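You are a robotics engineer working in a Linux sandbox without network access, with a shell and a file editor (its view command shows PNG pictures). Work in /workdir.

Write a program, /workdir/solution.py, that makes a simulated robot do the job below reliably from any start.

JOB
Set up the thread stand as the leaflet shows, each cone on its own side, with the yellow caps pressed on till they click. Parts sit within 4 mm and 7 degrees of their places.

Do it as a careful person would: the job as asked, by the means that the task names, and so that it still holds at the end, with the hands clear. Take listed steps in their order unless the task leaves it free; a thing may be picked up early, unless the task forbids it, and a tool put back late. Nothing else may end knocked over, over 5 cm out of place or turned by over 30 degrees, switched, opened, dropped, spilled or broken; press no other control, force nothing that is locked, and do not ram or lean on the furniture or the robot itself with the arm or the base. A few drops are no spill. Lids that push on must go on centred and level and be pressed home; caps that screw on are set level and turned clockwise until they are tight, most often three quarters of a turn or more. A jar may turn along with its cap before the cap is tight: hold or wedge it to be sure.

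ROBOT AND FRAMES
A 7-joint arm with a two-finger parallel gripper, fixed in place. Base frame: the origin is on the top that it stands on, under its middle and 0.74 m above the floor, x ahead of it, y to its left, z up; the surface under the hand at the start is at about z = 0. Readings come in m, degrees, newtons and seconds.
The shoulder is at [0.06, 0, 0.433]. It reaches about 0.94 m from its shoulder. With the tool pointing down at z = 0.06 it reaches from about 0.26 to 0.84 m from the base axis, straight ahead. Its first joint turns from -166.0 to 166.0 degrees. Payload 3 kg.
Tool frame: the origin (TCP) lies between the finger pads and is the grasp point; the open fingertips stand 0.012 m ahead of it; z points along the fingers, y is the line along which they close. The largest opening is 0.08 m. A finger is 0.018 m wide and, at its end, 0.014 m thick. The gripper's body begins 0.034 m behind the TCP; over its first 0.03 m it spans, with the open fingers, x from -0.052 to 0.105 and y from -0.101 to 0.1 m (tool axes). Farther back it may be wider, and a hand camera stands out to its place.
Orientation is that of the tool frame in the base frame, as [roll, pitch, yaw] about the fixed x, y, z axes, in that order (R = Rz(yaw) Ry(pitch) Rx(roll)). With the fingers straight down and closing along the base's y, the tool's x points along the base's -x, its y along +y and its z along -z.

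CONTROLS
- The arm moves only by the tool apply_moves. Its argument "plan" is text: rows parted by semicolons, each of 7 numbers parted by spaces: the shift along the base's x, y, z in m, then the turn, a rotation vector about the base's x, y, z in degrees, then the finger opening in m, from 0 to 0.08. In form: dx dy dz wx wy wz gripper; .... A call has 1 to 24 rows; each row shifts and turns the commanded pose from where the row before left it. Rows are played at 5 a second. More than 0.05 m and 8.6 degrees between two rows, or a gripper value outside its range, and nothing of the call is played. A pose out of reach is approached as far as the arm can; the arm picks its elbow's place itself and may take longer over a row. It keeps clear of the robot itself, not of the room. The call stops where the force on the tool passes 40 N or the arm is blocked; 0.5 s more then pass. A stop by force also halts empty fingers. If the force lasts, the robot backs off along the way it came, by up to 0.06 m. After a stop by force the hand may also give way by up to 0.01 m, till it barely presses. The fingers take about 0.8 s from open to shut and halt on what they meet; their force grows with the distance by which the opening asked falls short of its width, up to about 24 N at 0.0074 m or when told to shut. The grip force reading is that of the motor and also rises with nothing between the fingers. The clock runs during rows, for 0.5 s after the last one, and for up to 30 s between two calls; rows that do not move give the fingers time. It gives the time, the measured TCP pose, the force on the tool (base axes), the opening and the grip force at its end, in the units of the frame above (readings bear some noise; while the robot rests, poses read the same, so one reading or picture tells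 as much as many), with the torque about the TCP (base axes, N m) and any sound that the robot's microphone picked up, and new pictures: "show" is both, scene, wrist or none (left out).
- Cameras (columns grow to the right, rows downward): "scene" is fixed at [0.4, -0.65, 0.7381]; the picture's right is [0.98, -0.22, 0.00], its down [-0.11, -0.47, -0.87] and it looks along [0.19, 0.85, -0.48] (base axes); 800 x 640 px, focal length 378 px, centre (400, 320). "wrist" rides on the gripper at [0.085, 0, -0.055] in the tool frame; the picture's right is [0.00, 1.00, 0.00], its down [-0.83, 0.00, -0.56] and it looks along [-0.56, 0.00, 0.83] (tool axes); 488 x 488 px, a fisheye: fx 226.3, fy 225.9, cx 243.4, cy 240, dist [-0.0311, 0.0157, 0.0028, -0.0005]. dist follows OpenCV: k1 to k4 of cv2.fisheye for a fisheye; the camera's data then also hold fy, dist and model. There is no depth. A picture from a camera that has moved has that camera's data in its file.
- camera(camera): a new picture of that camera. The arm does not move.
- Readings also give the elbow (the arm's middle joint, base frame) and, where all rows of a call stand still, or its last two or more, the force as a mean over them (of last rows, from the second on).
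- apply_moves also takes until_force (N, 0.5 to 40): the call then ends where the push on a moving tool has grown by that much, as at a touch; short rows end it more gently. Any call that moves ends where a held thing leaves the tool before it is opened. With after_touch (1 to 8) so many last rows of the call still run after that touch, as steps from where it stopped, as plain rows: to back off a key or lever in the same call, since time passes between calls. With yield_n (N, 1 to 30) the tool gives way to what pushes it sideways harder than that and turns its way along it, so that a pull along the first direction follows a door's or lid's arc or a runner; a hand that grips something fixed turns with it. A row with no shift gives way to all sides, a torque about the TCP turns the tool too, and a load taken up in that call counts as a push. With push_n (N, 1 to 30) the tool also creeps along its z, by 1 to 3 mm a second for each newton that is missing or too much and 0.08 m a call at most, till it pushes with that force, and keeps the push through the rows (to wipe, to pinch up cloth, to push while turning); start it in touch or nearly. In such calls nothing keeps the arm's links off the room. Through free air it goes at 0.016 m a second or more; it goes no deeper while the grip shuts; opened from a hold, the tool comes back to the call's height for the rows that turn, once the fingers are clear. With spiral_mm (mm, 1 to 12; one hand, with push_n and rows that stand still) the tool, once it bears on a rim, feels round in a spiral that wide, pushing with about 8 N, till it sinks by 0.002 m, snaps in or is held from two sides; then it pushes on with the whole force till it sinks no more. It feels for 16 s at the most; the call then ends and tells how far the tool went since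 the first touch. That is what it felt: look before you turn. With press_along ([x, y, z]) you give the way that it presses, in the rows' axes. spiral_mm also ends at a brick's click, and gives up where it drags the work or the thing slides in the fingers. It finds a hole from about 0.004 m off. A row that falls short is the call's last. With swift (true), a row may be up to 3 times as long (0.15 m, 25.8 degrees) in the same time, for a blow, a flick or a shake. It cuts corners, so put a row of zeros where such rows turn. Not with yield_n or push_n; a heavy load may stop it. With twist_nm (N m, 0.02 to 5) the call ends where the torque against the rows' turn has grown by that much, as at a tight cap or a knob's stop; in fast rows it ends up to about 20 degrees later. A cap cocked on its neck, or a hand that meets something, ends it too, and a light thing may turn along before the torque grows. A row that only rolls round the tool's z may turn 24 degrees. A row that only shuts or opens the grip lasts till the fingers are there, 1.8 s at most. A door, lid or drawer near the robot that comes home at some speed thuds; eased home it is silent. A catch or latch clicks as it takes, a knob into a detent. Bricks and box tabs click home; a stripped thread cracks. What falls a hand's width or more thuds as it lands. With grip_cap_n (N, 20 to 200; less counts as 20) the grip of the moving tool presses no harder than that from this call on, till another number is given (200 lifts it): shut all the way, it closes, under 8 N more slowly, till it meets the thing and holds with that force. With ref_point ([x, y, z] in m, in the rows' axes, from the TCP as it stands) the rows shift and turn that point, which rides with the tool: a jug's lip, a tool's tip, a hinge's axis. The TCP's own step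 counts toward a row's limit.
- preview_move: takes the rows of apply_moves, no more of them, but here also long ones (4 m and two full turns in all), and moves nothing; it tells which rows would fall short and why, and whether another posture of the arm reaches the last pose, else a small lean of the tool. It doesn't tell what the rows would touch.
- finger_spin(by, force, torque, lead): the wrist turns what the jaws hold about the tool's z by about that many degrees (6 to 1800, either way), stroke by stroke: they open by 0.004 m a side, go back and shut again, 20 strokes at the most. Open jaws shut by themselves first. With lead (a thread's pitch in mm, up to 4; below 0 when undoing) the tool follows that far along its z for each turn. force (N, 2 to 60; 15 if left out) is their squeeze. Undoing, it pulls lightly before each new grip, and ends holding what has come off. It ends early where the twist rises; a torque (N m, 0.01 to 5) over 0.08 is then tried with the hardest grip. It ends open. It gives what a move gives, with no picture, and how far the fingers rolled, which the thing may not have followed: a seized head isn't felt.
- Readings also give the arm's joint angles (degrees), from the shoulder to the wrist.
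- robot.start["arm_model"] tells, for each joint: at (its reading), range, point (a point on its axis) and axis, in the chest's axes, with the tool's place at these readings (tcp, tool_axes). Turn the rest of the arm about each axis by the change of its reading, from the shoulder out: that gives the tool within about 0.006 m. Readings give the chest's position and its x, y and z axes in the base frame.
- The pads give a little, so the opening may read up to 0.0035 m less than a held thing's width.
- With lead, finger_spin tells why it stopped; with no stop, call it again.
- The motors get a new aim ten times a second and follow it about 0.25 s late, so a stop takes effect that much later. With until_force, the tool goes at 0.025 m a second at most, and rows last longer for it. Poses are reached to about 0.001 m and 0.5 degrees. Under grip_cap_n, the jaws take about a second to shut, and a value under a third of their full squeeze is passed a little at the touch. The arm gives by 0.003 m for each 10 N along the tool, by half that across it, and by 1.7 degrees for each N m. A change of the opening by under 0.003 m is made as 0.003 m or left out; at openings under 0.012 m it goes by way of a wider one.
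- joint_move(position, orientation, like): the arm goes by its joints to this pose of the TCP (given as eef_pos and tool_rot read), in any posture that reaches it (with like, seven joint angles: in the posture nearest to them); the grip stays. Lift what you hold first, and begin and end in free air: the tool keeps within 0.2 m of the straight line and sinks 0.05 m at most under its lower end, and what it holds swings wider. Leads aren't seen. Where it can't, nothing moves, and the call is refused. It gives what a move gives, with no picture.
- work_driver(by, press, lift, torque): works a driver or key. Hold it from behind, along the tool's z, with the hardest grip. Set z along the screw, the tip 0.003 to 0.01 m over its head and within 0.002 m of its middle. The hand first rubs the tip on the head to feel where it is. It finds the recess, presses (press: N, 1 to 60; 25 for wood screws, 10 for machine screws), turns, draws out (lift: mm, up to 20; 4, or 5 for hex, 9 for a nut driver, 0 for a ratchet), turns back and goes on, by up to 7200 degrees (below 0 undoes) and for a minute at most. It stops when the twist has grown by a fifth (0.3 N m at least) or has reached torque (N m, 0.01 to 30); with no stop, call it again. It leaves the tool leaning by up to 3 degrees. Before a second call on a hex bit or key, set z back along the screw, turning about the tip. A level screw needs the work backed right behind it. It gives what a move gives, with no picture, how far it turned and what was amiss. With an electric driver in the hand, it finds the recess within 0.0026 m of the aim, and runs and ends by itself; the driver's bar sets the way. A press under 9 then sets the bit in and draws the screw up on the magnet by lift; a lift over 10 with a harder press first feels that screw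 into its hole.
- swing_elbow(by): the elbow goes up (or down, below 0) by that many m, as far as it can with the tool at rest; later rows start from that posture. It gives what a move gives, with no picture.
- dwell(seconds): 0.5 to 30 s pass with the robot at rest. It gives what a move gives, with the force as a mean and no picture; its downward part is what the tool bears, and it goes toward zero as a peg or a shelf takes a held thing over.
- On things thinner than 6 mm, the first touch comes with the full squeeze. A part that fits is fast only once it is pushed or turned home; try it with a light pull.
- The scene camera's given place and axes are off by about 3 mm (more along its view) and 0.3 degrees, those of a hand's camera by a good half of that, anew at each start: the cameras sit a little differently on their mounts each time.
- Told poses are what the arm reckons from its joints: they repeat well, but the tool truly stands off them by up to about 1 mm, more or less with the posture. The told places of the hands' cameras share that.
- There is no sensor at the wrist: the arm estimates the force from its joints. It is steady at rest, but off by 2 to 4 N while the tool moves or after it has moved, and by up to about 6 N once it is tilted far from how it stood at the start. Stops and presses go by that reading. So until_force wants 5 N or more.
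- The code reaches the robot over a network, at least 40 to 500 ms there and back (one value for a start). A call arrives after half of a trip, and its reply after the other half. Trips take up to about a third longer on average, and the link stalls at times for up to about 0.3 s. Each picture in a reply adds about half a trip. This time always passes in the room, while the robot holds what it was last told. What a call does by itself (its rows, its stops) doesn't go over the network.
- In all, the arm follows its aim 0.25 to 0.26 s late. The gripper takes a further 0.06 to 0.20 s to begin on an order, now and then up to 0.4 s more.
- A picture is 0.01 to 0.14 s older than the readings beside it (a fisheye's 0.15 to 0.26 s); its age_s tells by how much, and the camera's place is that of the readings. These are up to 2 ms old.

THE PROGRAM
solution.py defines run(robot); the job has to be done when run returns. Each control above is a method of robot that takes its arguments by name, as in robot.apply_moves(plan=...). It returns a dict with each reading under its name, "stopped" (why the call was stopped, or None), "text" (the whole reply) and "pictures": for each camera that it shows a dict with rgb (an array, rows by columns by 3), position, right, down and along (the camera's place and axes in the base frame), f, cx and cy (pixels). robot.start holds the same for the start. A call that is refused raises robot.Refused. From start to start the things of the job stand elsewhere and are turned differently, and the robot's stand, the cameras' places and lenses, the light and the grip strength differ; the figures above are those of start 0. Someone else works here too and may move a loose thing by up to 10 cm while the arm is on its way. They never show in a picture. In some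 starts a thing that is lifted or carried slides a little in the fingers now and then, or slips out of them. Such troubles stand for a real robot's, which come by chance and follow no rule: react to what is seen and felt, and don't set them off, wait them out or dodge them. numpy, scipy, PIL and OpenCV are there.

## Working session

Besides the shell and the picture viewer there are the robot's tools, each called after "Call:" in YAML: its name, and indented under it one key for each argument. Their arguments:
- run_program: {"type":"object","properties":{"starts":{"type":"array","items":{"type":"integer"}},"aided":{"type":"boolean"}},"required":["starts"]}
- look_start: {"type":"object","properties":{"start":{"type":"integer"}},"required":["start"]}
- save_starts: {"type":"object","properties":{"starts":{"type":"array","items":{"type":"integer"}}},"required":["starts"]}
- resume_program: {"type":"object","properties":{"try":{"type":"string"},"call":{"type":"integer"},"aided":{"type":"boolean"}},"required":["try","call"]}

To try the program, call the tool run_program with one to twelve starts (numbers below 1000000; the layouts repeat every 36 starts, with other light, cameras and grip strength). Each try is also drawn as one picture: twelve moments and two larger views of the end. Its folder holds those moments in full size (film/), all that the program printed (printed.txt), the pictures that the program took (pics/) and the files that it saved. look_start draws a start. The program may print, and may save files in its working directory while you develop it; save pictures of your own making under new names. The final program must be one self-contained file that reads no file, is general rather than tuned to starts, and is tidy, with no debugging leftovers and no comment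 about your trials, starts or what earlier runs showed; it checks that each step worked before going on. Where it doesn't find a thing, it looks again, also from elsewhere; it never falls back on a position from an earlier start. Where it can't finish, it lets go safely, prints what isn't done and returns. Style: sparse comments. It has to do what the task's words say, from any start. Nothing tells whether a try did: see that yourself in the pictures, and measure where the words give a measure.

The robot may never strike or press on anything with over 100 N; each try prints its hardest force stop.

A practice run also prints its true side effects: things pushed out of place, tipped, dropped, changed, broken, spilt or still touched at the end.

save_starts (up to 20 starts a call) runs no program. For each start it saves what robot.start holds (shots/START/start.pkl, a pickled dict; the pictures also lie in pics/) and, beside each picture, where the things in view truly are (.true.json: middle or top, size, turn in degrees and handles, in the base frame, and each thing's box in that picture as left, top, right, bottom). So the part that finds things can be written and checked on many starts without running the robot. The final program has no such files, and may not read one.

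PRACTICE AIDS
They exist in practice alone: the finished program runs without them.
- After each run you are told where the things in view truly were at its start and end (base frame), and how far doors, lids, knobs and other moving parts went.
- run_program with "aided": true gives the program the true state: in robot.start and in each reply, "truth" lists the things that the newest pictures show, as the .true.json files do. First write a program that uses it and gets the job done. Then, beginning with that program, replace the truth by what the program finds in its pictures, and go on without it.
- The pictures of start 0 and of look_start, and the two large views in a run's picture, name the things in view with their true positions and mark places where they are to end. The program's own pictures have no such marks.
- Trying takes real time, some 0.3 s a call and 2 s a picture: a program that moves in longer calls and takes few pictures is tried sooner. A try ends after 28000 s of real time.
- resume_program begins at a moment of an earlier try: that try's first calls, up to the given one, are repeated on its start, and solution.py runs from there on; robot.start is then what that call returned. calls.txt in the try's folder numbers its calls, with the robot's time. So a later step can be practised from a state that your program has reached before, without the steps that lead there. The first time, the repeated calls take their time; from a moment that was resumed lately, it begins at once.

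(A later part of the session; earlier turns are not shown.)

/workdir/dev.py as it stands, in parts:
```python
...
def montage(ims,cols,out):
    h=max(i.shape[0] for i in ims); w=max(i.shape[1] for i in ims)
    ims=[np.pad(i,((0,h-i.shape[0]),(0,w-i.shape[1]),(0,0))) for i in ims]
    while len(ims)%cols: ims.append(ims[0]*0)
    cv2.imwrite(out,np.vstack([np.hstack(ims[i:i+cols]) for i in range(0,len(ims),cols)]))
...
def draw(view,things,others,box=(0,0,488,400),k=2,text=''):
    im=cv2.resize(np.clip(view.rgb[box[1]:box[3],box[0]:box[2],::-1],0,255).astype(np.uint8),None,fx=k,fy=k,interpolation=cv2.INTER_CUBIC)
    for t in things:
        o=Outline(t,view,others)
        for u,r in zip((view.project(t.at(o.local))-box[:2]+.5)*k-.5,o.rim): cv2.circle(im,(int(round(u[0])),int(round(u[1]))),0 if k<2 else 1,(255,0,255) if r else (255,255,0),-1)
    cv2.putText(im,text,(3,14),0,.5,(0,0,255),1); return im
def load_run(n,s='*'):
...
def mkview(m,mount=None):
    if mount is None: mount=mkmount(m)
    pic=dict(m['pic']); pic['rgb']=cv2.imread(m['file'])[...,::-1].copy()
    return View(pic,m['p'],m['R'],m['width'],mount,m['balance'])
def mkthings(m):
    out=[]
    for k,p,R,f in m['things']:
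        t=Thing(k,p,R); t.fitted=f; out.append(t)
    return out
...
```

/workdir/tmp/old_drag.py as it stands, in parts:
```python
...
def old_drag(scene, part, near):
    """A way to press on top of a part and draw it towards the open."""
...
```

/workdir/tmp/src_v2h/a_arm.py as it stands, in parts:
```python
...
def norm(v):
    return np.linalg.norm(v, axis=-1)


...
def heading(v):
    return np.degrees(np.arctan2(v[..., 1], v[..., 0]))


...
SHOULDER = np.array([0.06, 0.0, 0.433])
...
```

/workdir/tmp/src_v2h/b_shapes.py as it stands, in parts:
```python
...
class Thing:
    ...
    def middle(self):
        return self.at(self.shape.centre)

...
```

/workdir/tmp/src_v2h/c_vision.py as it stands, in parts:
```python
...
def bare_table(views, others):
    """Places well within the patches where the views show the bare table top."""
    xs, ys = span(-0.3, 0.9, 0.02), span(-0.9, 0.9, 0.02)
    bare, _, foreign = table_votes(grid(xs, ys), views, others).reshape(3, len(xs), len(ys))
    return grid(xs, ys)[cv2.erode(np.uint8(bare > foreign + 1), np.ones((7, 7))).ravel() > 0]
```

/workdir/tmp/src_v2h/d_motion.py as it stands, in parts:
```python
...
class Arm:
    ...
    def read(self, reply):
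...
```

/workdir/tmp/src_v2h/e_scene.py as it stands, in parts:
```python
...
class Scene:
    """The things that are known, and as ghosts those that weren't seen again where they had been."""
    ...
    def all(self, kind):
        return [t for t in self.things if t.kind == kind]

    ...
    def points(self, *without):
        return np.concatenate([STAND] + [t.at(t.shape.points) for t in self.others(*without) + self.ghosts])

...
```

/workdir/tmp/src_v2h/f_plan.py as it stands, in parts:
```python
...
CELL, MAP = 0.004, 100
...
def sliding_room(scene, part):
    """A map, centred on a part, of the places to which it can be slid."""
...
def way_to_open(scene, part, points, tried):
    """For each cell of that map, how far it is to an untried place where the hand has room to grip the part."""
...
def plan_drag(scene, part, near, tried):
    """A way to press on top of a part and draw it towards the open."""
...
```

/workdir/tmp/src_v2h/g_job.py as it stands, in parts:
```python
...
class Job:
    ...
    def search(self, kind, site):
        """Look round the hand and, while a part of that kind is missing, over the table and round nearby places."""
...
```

Call:
run_program:
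  starts: [222,240,241,242,243]
  aided: true

```text
start 222: the program ran to its end; ended at 1218 s after 680 calls; force stops 0; side effects: none; picture: runs/044_start222/film.png
truly, at the start (base frame, m): thread stand foot middle [0.49, 0.195, 0.018], turned -120.0 degrees; cone spindle middle [0.778, 0.356, 0.067], turned -146.0 degrees; cone holder middle [0.697, 0.44, 0.018], turned -146.0 degrees; red thread cone middle [0.347, -0.091, 0.044], turned -134.0 degrees; cone spindle middle [0.72, 0.316, 0.067], turned -146.0 degrees; cone holder middle [0.614, 0.383, 0.018], turned -146.0 degrees; blue thread cone middle [0.423, -0.012, 0.044], turned -134.0 degrees; guide mast middle [0.663, 0.277, 0.091], turned -146.0 degrees; thread guide middle [0.293, 0.037, 0.013], turned -134.0 degrees; spindle cap middle [0.383, 0.055, 0.013], turned -134.0 degrees; spindle cap middle [0.279, -0.053, 0.013], turned -134.0 degrees; thread stand leaflet middle [0.713, -0.003, 0.133], turned -134.0 degrees; thread cone tray middle [0.335, -0.003, 0.007], turned -134.0 degrees
truly, at the end (base frame, m): thread stand foot middle [0.49, 0.195, 0.018], turned -120.0 degrees; cone spindle middle [0.448, 0.156, 0.073], turned 162.0 degrees; cone holder middle [0.448, 0.157, 0.042], turned -133.0 degrees; red thread cone middle [0.501, 0.252, 0.078], turned -133.0 degrees; cone holder middle [0.502, 0.252, 0.042], turned -152.0 degrees; blue thread cone middle [0.423, 0.091, 0.024], turned 54.0 degrees; guide mast middle [0.524, 0.176, 0.097], turned 60.0 degrees; thread guide middle [0.499, 0.19, 0.171], turned -120.0 degrees; spindle cap middle [0.66, 0.248, 0.013], turned 179.0 degrees; spindle cap middle [0.502, 0.252, 0.132], turned 122.0 degrees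; thread stand leaflet middle [0.713, -0.003, 0.133], turned -134.0 degrees; spindle tray middle [0.681, 0.374, 0.014], turned -146.0 degrees; thread cone tray middle [0.335, -0.004, 0.007], turned -134.0 degrees
spindle, left: dropped on purpose
holder, left: dropped on purpose
blue cone, right: the blue cone isn't where it was
blue cone, right: dropped on purpose
blue cone, right: the blue cone can't be reached where it is
blue cone, right: the blue cone can't be reached where it is
blue cone, right: the blue cone can't be reached where it is
blue cone, right: the blue cone can't be reached where it is
blue cone, right: the blue cone can't be reached where it is
blue cone, right: the blue cone can't be reached where it is
blue cone, right: the blue cone can't be reached where it is
blue cone, right: the blue cone can't be reached where it is
blue cone, right: the blue cone can't be reached where it is
blue cone, right: the blue cone can't be reached where it is
blue cone, right: the blue cone can't be reached where it is
blue cone, right: the blue cone can't be reached where it is
cap, left: dropped on purpose
mast, back: dropped on purpose
guide, back: dropped on purpose
blue cone, right: the blue cone can't be reached where it is
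blue cone, right: the blue cone can't be reached where it is
blue cone, right: the blue cone can't be reached where it is
blue cone, right: the blue cone can't be reached where it is
blue cone, right: the blue cone can't be reached where it is
blue cone, right: the blue cone can't be reached where it is
blue cone, right: the blue cone can't be reached where it is
blue cone, right: the blue cone can't be reached where it is
blue cone, right: the blue cone can't be reached where it is
blue cone, right: the blue cone can't be reached where it is
blue cone, right: the blue cone can't be reached where it is
blue cone, right: the blue cone can't be reached where it is
blue cone, right: the blue cone can't be reached where it is
blue cone, right: the blue cone can't be reached where it is
Not fitted: blue cone (right), cap (right)

start 240: the program ran to its end; ended at 2003 s after 896 calls; force stops 0; side effects: none; picture: runs/044_start240/film.png
truly, at the start (base frame, m): thread stand foot middle [0.461, -0.277, 0.018], turned -179.0 degrees; cone spindle middle [0.768, -0.347, 0.067], turned -180.0 degrees; cone holder middle [0.748, -0.232, 0.018], turned -180.0 degrees; red thread cone middle [0.157, -0.364, 0.044], turned 173.0 degrees; cone spindle middle [0.698, -0.347, 0.067], turned -180.0 degrees; cone holder middle [0.648, -0.232, 0.018], turned -180.0 degrees; blue thread cone middle [0.266, -0.377, 0.044], turned 173.0 degrees; guide mast middle [0.628, -0.347, 0.091], turned -180.0 degrees; thread guide middle [0.227, -0.243, 0.013], turned 173.0 degrees; spindle cap middle [0.295, -0.305, 0.013], turned 173.0 degrees; spindle cap middle [0.146, -0.287, 0.013], turned 173.0 degrees; thread cone tray middle [0.22, -0.301, 0.007],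 turned 173.0 degrees; thread stand leaflet middle [0.45, -0.556, 0.133], turned -179.0 degrees; spindle tray middle [0.698, -0.277, 0.014], turned -180.0 degrees
truly, at the end (base frame, m): thread stand foot middle [0.461, -0.277, 0.018], turned -179.0 degrees; cone holder middle [0.616, -0.276, 0.023], turned -148.0 degrees; red thread cone middle [0.516, -0.257, 0.078], turned -147.0 degrees; cone spindle middle [0.54, -0.121, 0.006], turned -135.0 degrees; cone holder middle [0.516, -0.257, 0.042], turned 160.0 degrees; blue thread cone middle [0.266, -0.377, 0.044], turned 173.0 degrees; guide mast middle [0.462, -0.317, 0.097], turned -179.0 degrees; thread guide middle [0.44, -0.306, 0.019], turned 23.0 degrees; spindle cap middle [0.516, -0.257, 0.132], turned 160.0 degrees; spindle cap middle [0.249, -0.323, 0.013], turned -171.0 degrees; thread stand leaflet middle [0.45, -0.558, 0.133], turned -180.0 degrees; spindle tray middle [0.698, -0.277, 0.014], turned -180.0 degrees; thread cone tray middle [0.22, -0.301, 0.007], turned 173.0 degrees
 where it is
holder, left: dropped on purpose
cap, left: dropped on purpose
mast, back: dropped on purpose
mast, back: the mast needs another grip
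mast, back: the mast didn't come along
guide, back: dropped on purpose
guide, back: the guide isn't in its place
guide, back: the guide can't be reached where it is
guide, back: the guide can't be reached where it is
guide, back: the guide can't be reached where it is
guide, back: the guide can't be reached where it is
guide, back: the guide can't be reached where it is
guide, back: the guide can't be reached where it is
guide, back: the guide can't be reached where it is
guide, back: the guide can't be reached where it is
guide, back: the guide can't be reached where it is
guide, back: the guide can't be reached where it is
guide, back: the guide can't be reached where it is
guide, back: the guide can't be reached where it is
spindle, right: the spindle can't be reached where it is
spindle, right: the spindle can't be reached where it is
spindle, right: the spindle can't be reached where it is
spindle, right: the spindle can't be reached where it is
spindle, right: the spindle can't be reached where it is
spindle, right: the spindle can't be reached where it is
spindle, right: the spindle can't be reached where it is
spindle, right: the spindle can't be reached where it is
spindle, right: the spindle can't be reached where it is
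spindle, right: the spindle can't be reached where it is
spindle, right: the spindle can't be reached where it is
spindle, right: the spindle can't be reached where it is
spindle, right: the spindle can't be reached where it is
spindle, right: the spindle can't be reached where it is
guide, back: the guide can't be reached where it is
guide, back: the guide can't be reached where it is
guide, back: the guide can't be reached where it is
guide, back: the guide can't be reached where it is
guide, back: the guide can't be reached where it is
guide, back: the guide can't be reached where it is
guide, back: the guide can't be reached where it is
guide, back: the guide can't be reached where it is
guide, back: the guide can't be reached where it is
guide, back: the guide can't be reached where it is
guide, back: the guide can't be reached where it is
guide, back: the guide can't be reached where it is
guide, back: the guide can't be reached where it is
guide, back: the guide can't be reached where it is
Not fitted: spindle (right), holder (right), blue cone (right), cap (right), guide (back)

start 241: the program ran to its end; ended at 1514 s after 782 calls; force stops 0; side effects: none; picture: runs/044_start241/film.png
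truly, at the start (base frame, m): thread stand foot middle [0.538, 0.173, 0.018], turned 57.0 degrees; cone spindle middle [0.233, 0.024, 0.067], turned 44.0 degrees; cone holder middle [0.328, -0.044, 0.018], turned 44.0 degrees; red thread cone middle [0.685, 0.474, 0.044], turned 42.0 degrees; cone spindle middle [0.283, 0.073, 0.067], turned 44.0 degrees; cone holder middle [0.4, 0.026, 0.018], turned 44.0 degrees; blue thread cone middle [0.603, 0.401, 0.044], turned 42.0 degrees; guide mast middle [0.333, 0.122, 0.091], turned 44.0 degrees; thread guide middle [0.729, 0.342, 0.013], turned 42.0 degrees; spindle cap middle [0.638, 0.332, 0.013], turned 42.0 degrees; spindle cap middle [0.75, 0.431, 0.013], turned 42.0 degrees; spindle tray middle [0.332, 0.023, 0.014], turned 44.0 degrees
truly, at the end (base frame, m): thread stand foot middle [0.538, 0.173, 0.018], turned 57.0 degrees; cone holder middle [0.582, 0.21, 0.042], turned -173.0 degrees; red thread cone middle [0.523, 0.116, 0.078], turned 10.0 degrees; cone holder middle [0.523, 0.117, 0.042], turned -1.0 degrees; blue thread cone middle [0.582, 0.21, 0.078], turned -59.0 degrees; guide mast middle [0.504, 0.195, 0.097], turned 57.0 degrees; thread guide middle [0.544, 0.165, 0.015], turned -80.0 degrees; spindle cap middle [0.582, 0.21, 0.132], turned 96.0 degrees; spindle cap middle [0.523, 0.117, 0.132], turned 26.0 degrees; thread stand leaflet middle [0.342, 0.422, 0.133], turned 44.0 degrees; spindle tray middle [0.332, 0.023, 0.014], turned 44.0 degrees; thread cone tray middle [0.691, 0.385, 0.007], turned 42.0 degrees
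spindle, left: dropped on purpose
holder, left: dropped on purpose
holder, left: the holder needs another grip
holder, right: the holder needs another grip
blue cone, right: dropped on purpose
blue cone, right: the blue cone needs another grip
cap, left: dropped on purpose
mast, back: dropped on purpose
guide, back: dropped on purpose
guide, back: the guide can't be reached where it is
guide, back: the guide can't be reached where it is
guide, back: the guide can't be reached where it is
guide, back: the guide can't be reached where it is
guide, back: the guide can't be reached where it is
guide, back: the guide can't be reached where it is
guide, back: the guide can't be reached where it is
guide, back: the guide can't be reached where it is
guide, back: the guide can't be reached where it is
guide, back: the guide can't be reached where it is
guide, back: the guide can't be reached where it is
guide, back: the guide can't be reached where it is
guide, back: the guide can't be reached where it is
guide, back: the guide can't be reached where it is
guide, back: the guide can't be reached where it is
guide, back: the guide can't be reached where it is
guide, back: the guide can't be reached where it is
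guide, back: the guide can't be reached where it is
guide, back: the guide can't be reached where it is
guide, back: the guide can't be reached where it is
guide, back: the guide can't be reached where it is
guide, back: the guide can't be reached where it is
guide, back: the guide can't be reached where it is
guide, back: the guide can't be reached where it is
guide, back: the guide can't be reached where it is
guide, back: the guide can't be reached where it is
guide, back: the guide can't be reached where it is
Not fitted: guide (back)

start 242: the program ran to its end; ended at 1484 s after 788 calls; force stops 0; side effects: none; picture: runs/044_start242/film.png
truly, at the start (base frame, m): thread stand foot middle [0.533, 0.155, 0.018], turned -129.0 degrees; cone spindle middle [0.848, 0.359, 0.067], turned -130.0 degrees; cone holder middle [0.747, 0.417, 0.018], turned -130.0 degrees; red thread cone middle [0.367, -0.121, 0.044], turned -126.0 degrees; cone spindle middle [0.803, 0.305, 0.067], turned -130.0 degrees; cone holder middle [0.683, 0.34, 0.018], turned -130.0 degrees; blue thread cone middle [0.432, -0.033, 0.044], turned -126.0 degrees; guide mast middle [0.759, 0.251, 0.091], turned -130.0 degrees; thread guide middle [0.297, -0.001, 0.013], turned -126.0 degrees; spindle cap middle [0.384, 0.028, 0.013], turned -126.0 degrees; spindle cap middle [0.295, -0.093, 0.013], turned -126.0 degrees; thread cone tray middle [0.343, -0.035, 0.007], turned -126.0 degrees; thread stand leaflet middle [0.739, -0.045, 0.133], turned -135.0 degrees
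truly, at the end (base frame, m): thread stand foot middle [0.533, 0.155, 0.018], turned -129.0 degrees; cone holder middle [0.553, 0.209, 0.042], turned -138.0 degrees; red thread cone middle [0.553, 0.209, 0.078], turned -83.0 degrees; cone holder middle [0.485, 0.123, 0.042], turned 122.0 degrees; blue thread cone middle [0.484, 0.123, 0.078], turned -91.0 degrees; guide mast middle [0.564, 0.13, 0.097], turned 51.0 degrees; thread guide middle [0.503, 0.074, 0.015], turned -9.0 degrees; spindle cap middle [0.485, 0.123, 0.132], turned -18.0 degrees; spindle cap middle [0.553, 0.209, 0.132], turned -120.0 degrees; thread stand leaflet middle [0.739, -0.045, 0.133], turned -135.0 degrees; thread cone tray middle [0.343, -0.035, 0.007], turned -126.0 degrees; spindle tray middle [0.749, 0.35, 0.014], turned -129.0 degrees
spindle, left: dropped on purpose
spindle, right: the spindle's end isn't where it seemed
holder, left: dropped on purpose
blue cone, right: dropped on purpose
cap, left: dropped on purpose
cap, left: the cap needs another grip
mast, back: dropped on purpose
guide, back: dropped on purpose
guide, back: the guide can't be reached where it is
guide, back: the guide can't be reached where it is
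guide, back: the guide can't be reached where it is
guide, back: the guide can't be reached where it is
guide, back: the guide can't be reached where it is
guide, back: the guide can't be reached where it is
guide, back: the guide can't be reached where it is
guide, back: the guide can't be reached where it is
guide, back: the guide can't be reached where it is
guide, back: the guide can't be reached where it is
guide, back: the guide can't be reached where it is
guide, back: the guide can't be reached where it is
guide, back: the guide can't be reached where it is
guide, back: the guide can't be reached where it is
guide, back: the guide can't be reached where it is
guide, back: the guide can't be reached where it is
guide, back: the guide can't be reached where it is
guide, back: the guide can't be reached where it is
guide, back: the guide can't be reached where it is
guide, back: the guide can't be reached where it is
guide, back: the guide can't be reached where it is
guide, back: the guide can't be reached where it is
guide, back: the guide can't be reached where it is
guide, back: the guide can't be reached where it is
guide, back: the guide can't be reached where it is
guide, back: the guide can't be reached where it is
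guide, back: the guide can't be reached where it is
Not fitted: guide (back)

start 243: the program ran to its end; ended at 2053 s after 954 calls; force stops 0; side effects: none; picture: runs/044_start243/film.png
truly, at the start (base frame, m): thread stand foot middle [0.532, 0.193, 0.018], turned 47.0 degrees; cone spindle middle [0.234, 0.014, 0.067], turned 42.0 degrees; cone holder middle [0.326, -0.059, 0.018], turned 42.0 degrees; red thread cone middle [0.703, 0.507, 0.044], turned 37.0 degrees; cone spindle middle [0.286, 0.06, 0.067], turned 42.0 degrees; cone holder middle [0.4, 0.008, 0.018], turned 42.0 degrees; blue thread cone middle [0.615, 0.441, 0.044], turned 37.0 degrees; guide mast middle [0.338, 0.107, 0.091], turned 42.0 degrees; thread guide middle [0.735, 0.371, 0.013], turned 37.0 degrees; spindle cap middle [0.644, 0.369, 0.013], turned 37.0 degrees; spindle cap middle [0.764, 0.459, 0.013], turned 37.0 degrees; thread stand leaflet middle [0.316, 0.401, 0.133], turned 45.0 degrees; thread cone tray middle [0.701, 0.418, 0.007], turned 37.0 degrees; spindle tray middle [0.333, 0.008, 0.014], turned 42.0 degrees
truly, at the end (base frame, m): thread stand foot middle [0.532, 0.193, 0.018], turned 47.0 degrees; cone spindle middle [0.583, 0.221, 0.073], turned -50.0 degrees; cone holder middle [0.583, 0.221, 0.042], turned 79.0 degrees; red thread cone middle [0.508, 0.14, 0.078], turned 1.0 degrees; cone holder middle [0.508, 0.14, 0.042], turned -36.0 degrees; blue thread cone middle [0.583, 0.22, 0.078], turned -97.0 degrees; guide mast middle [0.503, 0.221, 0.097], turned -133.0 degrees; thread guide middle [0.505, 0.241, 0.013], turned 169.0 degrees; spindle cap middle [0.536, 0.163, 0.019], turned 159.0 degrees; spindle cap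 middle [0.508, 0.141, 0.132], turned -125.0 degrees; thread stand leaflet middle [0.316, 0.401, 0.133], turned 45.0 degrees; thread cone tray middle [0.701, 0.418, 0.007], turned 37.0 degrees; spindle tray middle [0.333, 0.008, 0.014], turned 42.0 degrees
 be reached where it is
cap, right: the cap can't be reached where it is
cap, right: the cap can't be reached where it is
cap, right: the cap can't be reached where it is
cap, right: the cap can't be reached where it is
cap, right: the cap can't be reached where it is
mast, back: dropped on purpose
mast, back: the mast needs another grip
guide, back: dropped on purpose
guide, back: the guide can't be reached where it is
guide, back: the guide can't be reached where it is
guide, back: the guide can't be reached where it is
guide, back: the guide can't be reached where it is
guide, back: the guide can't be reached where it is
guide, back: the guide can't be reached where it is
guide, back: the guide can't be reached where it is
guide, back: the guide can't be reached where it is
guide, back: the guide can't be reached where it is
guide, back: the guide can't be reached where it is
guide, back: the guide can't be reached where it is
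guide, back: the guide can't be reached where it is
guide, back: the guide can't be reached where it is
cap, right: the cap can't be reached where it is
cap, right: the cap can't be reached where it is
cap, right: the cap can't be reached where it is
cap, right: the cap can't be reached where it is
cap, right: the cap can't be reached where it is
cap, right: the cap can't be reached where it is
cap, right: the cap can't be reached where it is
cap, right: the cap can't be reached where it is
cap, right: the cap can't be reached where it is
cap, right: the cap can't be reached where it is
cap, right: the cap can't be reached where it is
cap, right: the cap can't be reached where it is
cap, right: the cap can't be reached where it is
cap, right: the cap can't be reached where it is
guide, back: the guide can't be reached where it is
guide, back: the guide can't be reached where it is
guide, back: the guide can't be reached where it is
guide, back: the guide can't be reached where it is
guide, back: the guide can't be reached where it is
guide, back: the guide can't be reached where it is
guide, back: the guide can't be reached where it is
guide, back: the guide can't be reached where it is
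guide, back: the guide can't be reached where it is
guide, back: the guide can't be reached where it is
guide, back: the guide can't be reached where it is
guide, back: the guide can't be reached where it is
guide, back: the guide can't be reached where it is
guide, back: the guide can't be reached where it is
Not fitted: cap (right), guide (back)
```

```bash
cd /workdir; cat tmp/old_drag.py; cat > tmp/h4.py <<'EOF'
exec(open('/workdir/dev.py').read()); exec(open('/workdir/tmp/old_drag.py').read())
import re
CASES=[(44,222,'blue cone'),(44,240,'spindle'),(44,240,'guide'),(44,241,'guide'),(44,242,'guide'),(44,243,'cap'),(44,243,'guide')]
def stuck_scene(run,s,kind):
    n=0
    for l in open('/workdir/runs/%03d_start%d/log.txt'%(run,s)):
        m=re.search(r'-- view (\d+)',l)
        if m: n=int(m[1])
        if f"TROUBLE the {kind} can't be reached" in l: break
    R=load_run(run,s); m=R[n+1]; sc=Scene(); sc.things=mkthings(m); every=list(R.values())
    m0=[x for x in every if x['load']][0]; sc.bare=bare_table([mkview(dict(x,balance=m0['balance'])) for x in every[:11]],mkthings(m0))
    foot=sc.all('foot')[0]; part=min([t for t in sc.all(kind) if not t.fitted],key=lambda t:norm(t.middle-foot.p))
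    return sc,part,R,n
if __name__=='__main__':
  tiles=[]
  for c in CASES:
    sc,part,R,n=stuck_scene(*c); foot=sc.all('foot')[0]; q=np.array([heading(foot.p-SHOULDER),0,0,140,0,40,-45.])
    way=way_to_open(sc,part,sc.points(part),part.middle[None]); free=sliding_room(sc,part)
    print(c,'view',n,'at',np.round((part.middle-foot.p)@foot.R*1000),'lean %.0f'%part.lean,'lowest %.0f'%(part.lowest*1000),'free cells',free.sum(),'way %.3f'%way[MAP,MAP],'old %.1f new %.1f'%(old_drag(sc,part,q).cost,plan_drag(sc,part,q,part.middle[None]).cost),flush=True)
    tiles+=[draw(mkview(R[k]),[part],sc.things,k=1,text=str(c)) for k in (n+1,n+2)]
  montage(tiles,4,'/workdir/tmp/o.png')
EOF
python3 tmp/h4.py
```

```text
DRAG=0.045
def old_press(spots, stroke, points, near):
    """The cheapest way to set the shut fingertips on one of the spots and move them by the stroke."""
    options = grid(np.arange(len(spots)), np.arange(0, 360, 15), (-40, -20, 0, 20, 40))
    R, boxes = tool_axes(options[:, 1], options[:, 2]), hand_boxes(0)
    p = spots[options[:, 0]] - R @ FINGERTIPS + 0.009 * np.sin(np.radians(abs(options[:, 2:]))) * UP
    gap = np.minimum(*(hand_clearance(p + part * stroke, R, boxes[:6], points) for part in (0, 1)))
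    gap = np.minimum(gap, hand_clearance(p, R, boxes[6:], points) + 0.003)
    cost, postures = rate_strokes(p, R, np.tile(0.06 * UP, (len(p), 1)), gap, boxes, points, near)
    cost += abs(options[:, 2]) / 10 + options[:, 0]
    return Press(cost.min(), postures[cost.argmin()], p[cost.argmin()], stroke)


def old_drag(scene, part, near):
    """A way to press on top of a part and draw it towards the open."""
    points, own = scene.points(part), part.at(part.shape.points)
    walls = points[(points[:, 2] > part.lowest + 0.003) & (norm(points - part.middle) < 0.3), :2]

    def room(shift):
        return norm(walls - (own + shift)[:, None, :2]).min(1, initial=0.08)

    def gain(shift):
        return room(shift).mean() + room(shift).min() - max(abs(norm((part.middle + shift)[:2]) - 0.55), 0.15) / 2

    tops = part.at(np.outer((0.5, 0.2, 0.8), part.shape.height * UP)) + UP
    tops[:, 2] -= [part.trace(top, -UP[None])[0][0] for top in tops]
    strokes = [s for s in rot(2, np.arange(0, 360, 20)) @ (DRAG * EX)
               if min(room(k * s).min() for k in span(0.2, 1, 0.2)) > min(room(0).min(), 0.006) - 0.001]
    for stroke in sorted(strokes, key=gain, reverse=True)[:4]:
        press = old_press(tops[np.isfinite(tops[:, 2])], stroke, points, near)
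        if np.isfinite(press.cost):
            return press
    return Press(np.inf)
(44, 222, 'blue cone') view 78 at [123.  -7.  25.] lean 99 lowest -0 free cells 49 way inf old 0.2 new inf
(44, 240, 'spindle') view 30 at [-596.  147.    6.] lean 90 lowest 0 free cells 14717 way 0.224 old inf new inf
(44, 240, 'guide') view 176 at [22. 29. 19.] lean 0 lowest 10 free cells 49 way inf old inf new inf
(44, 241, 'guide') view 169 at [ -3. -11.  16.] lean 167 lowest 10 free cells 49 way inf old inf new inf
(44, 242, 'guide') view 158 at [81. 27. 16.] lean 167 lowest 10 free cells 49 way inf old 2.0 new inf
(44, 243, 'cap') view 114 at [-14. -12.  19.] lean 180 lowest 10 free cells 15478 way 0.096 old inf new inf
(44, 243, 'guide') view 197 at [16. 53. 13.] lean 165 lowest 1 free cells 49 way inf old 4.6 new inf
```

View /workdir/tmp/o.png

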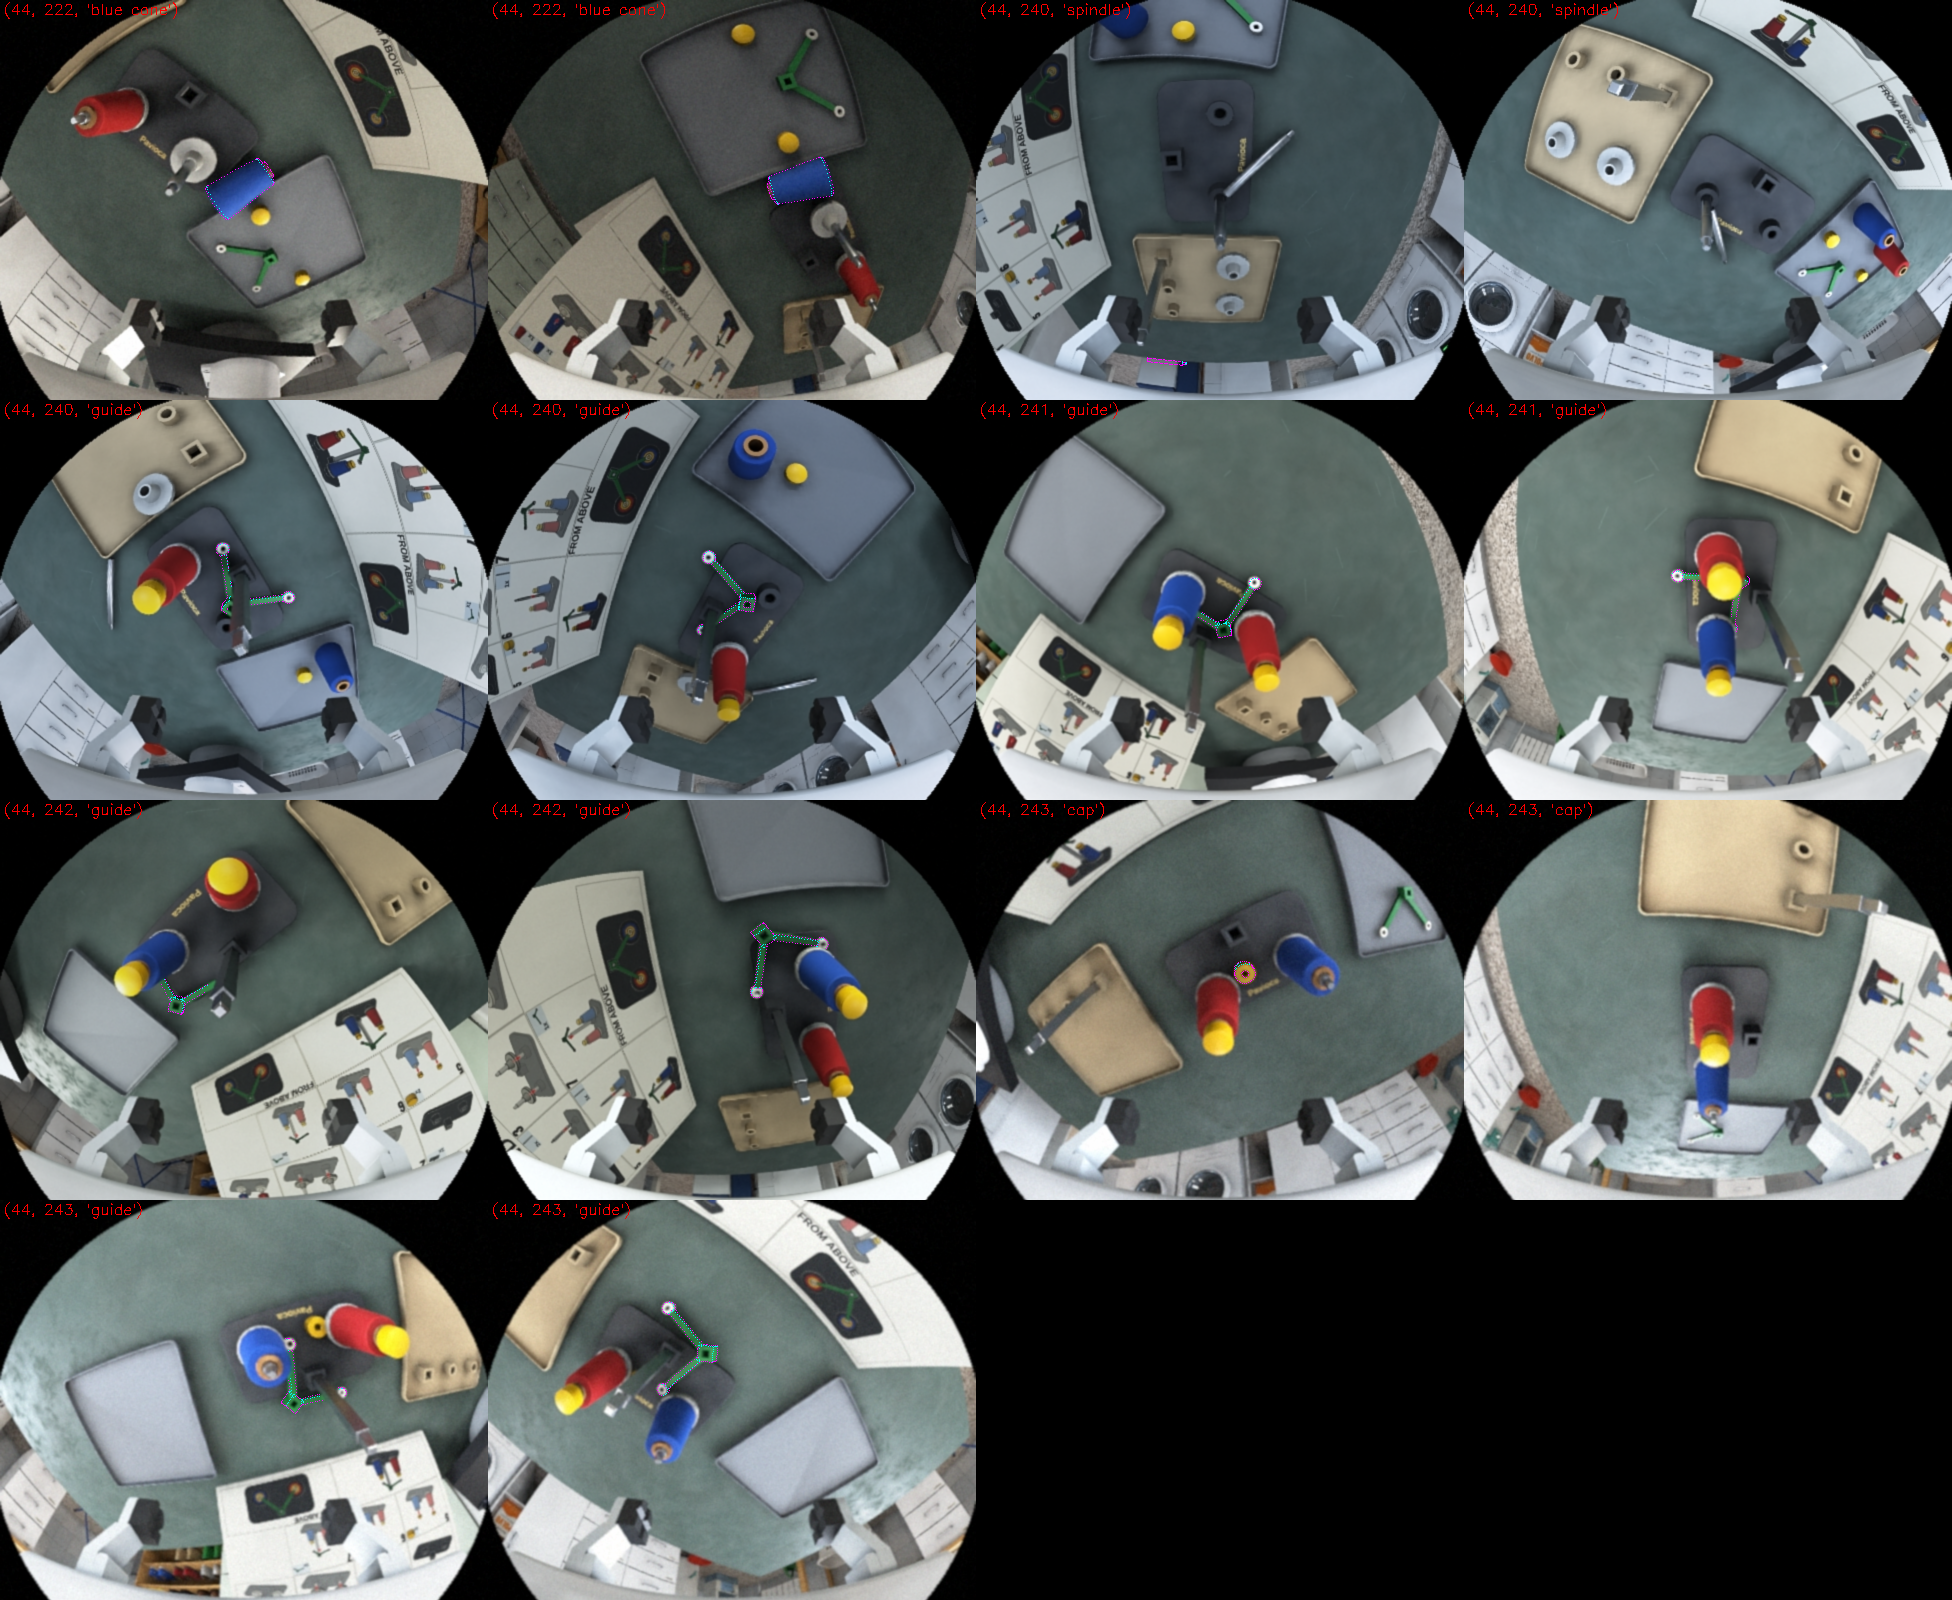

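```bash
cd /workdir; awk '/DROP spindle/{f=1} f' runs/044_start240/log.txt | grep -vE "travel|follow" | head -32 | cut -c1-140; for c in "222 blue cone" "240 guide" "241 guide" "242 guide" "243 guide" "243 cap"; do set -- $c; s=$1; shift; grep -m1 "TROUBLE the $* can't" runs/044_start$s/log.txt; done; grep -m1 "TROUBLE the spindle can't" runs/044_start240/log.txt
```

```text
  89.7 c41 DROP spindle [0.518, -0.259, 0.172]
  89.7 c41 TROUBLE dropped on purpose [ 0.518 -0.259  0.172]
  99.4 c49 -- view 16 tcp [ 0.484 -0.251  0.242] cpu 17
 104.2 c51 -- view 17 tcp [ 0.527 -0.292  0.241] cpu 17
 112.2 c54 -- view 18 tcp [ 0.542 -0.234  0.242] cpu 17
 112.2 c54    on site spindle 0.09 err   6.8 -10.6  -9.2 lean 1.1/15 1.3
 112.2 c54    discover spindle 0.28 err -177.8 -31.4 -63.9 lean 82.0/15 False
 112.2 c54    discover spindle 0.13 err  90.5  77.1 -16.8 lean 0.0/15 False
 112.2 c54    discover spindle 0.12 err  90.3  77.0 -16.8 lean 0.0/15 False
 112.2 c54    discover spindle 0.07 err -71.2 146.4 -77.0 lean 90.0/15 False
 112.2 c54    discover spindle 0.03 err -69.9   0.6  -0.8 lean 1.3/0 False
 112.2 c54    discover spindle 0.00 err  -1.5   0.9  -0.8 lean 0.0/0 False
 123.4 c57 -- view 19 tcp [0.133 0.414 0.48 ] cpu 22
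 126.5 c59 -- view 20 tcp [0.382 0.27  0.481] cpu 22
 129.7 c61 -- view 21 tcp [ 0.48 -0.    0.48] cpu 22
 133.5 c63 -- view 22 tcp [ 0.382 -0.27   0.48 ] cpu 22
 136.5 c65 -- view 23 tcp [ 0.133 -0.413  0.48 ] cpu 22
 136.5 c65    discover spindle 0.42 err -146.2   0.9  -0.8 lean 0.0/0 False
 136.5 c65    discover spindle 0.35 err -145.3   0.5  -0.8 lean 0.0/0 False
 136.5 c65    discover spindle 0.34 err 291.2 -62.1 -61.0 lean 90.0/0 True
 136.5 c65    discover spindle 0.05 err -71.9   0.3  -0.8 lean 0.2/0 False
 136.5 c65    discover spindle 0.00 err  -1.5   0.9  -0.8 lean 0.0/0 False
 136.5 c65 pick spindle cost 0.4 tilt 0.0 hold [  0.   0. 100.] 0.036000000000000004 lean 0
 147.5 c69 -- view 24 tcp [ 0.768 -0.346  0.214] cpu 26
 147.5 c69    aim spindle 0.00 err  -0.9   1.0  -0.8 lean 0.6/0
 151.9 c71 -- view 25 tcp [ 0.768 -0.345  0.149] cpu 26
 151.9 c71    aim spindle 0.00 err  -1.2   0.7  -1.1 lean 0.7/0
 158.3 c73 -- view 26 tcp [ 0.768 -0.346  0.103] cpu 26
 158.3 c73    between spindle 0.49 err  -1.2   0.7  -1.1 lean 0.9/0
 159.7 c74 gripped 0.012 in tool [ 1.   0.2 99.2]
 162.5 c76 -- view 27 tcp [ 0.768 -0.346  0.162] cpu 26
 162.5 c76    held spindle 0.53 err  -0.6   0.0  -0.6 lean 1.0/0
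 443.7 c248 TROUBLE the blue cone can't be reached where it is [0.406 0.087 0.137]
1268.5 c578 TROUBLE the guide can't be reached where it is [ 0.429 -0.3    0.196]
1126.0 c566 TROUBLE the guide can't be reached where it is [0.566 0.165 0.228]
1093.4 c572 TROUBLE the guide can't be reached where it is [0.588 0.072 0.228]
1327.9 c622 TROUBLE the guide can't be reached where it is [0.572 0.292 0.225]
 725.8 c364 TROUBLE the cap can't be reached where it is [0.51  0.132 0.262]
 188.8 c93 TROUBLE the spindle can't be reached where it is [ 0.516 -0.257  0.199]
```

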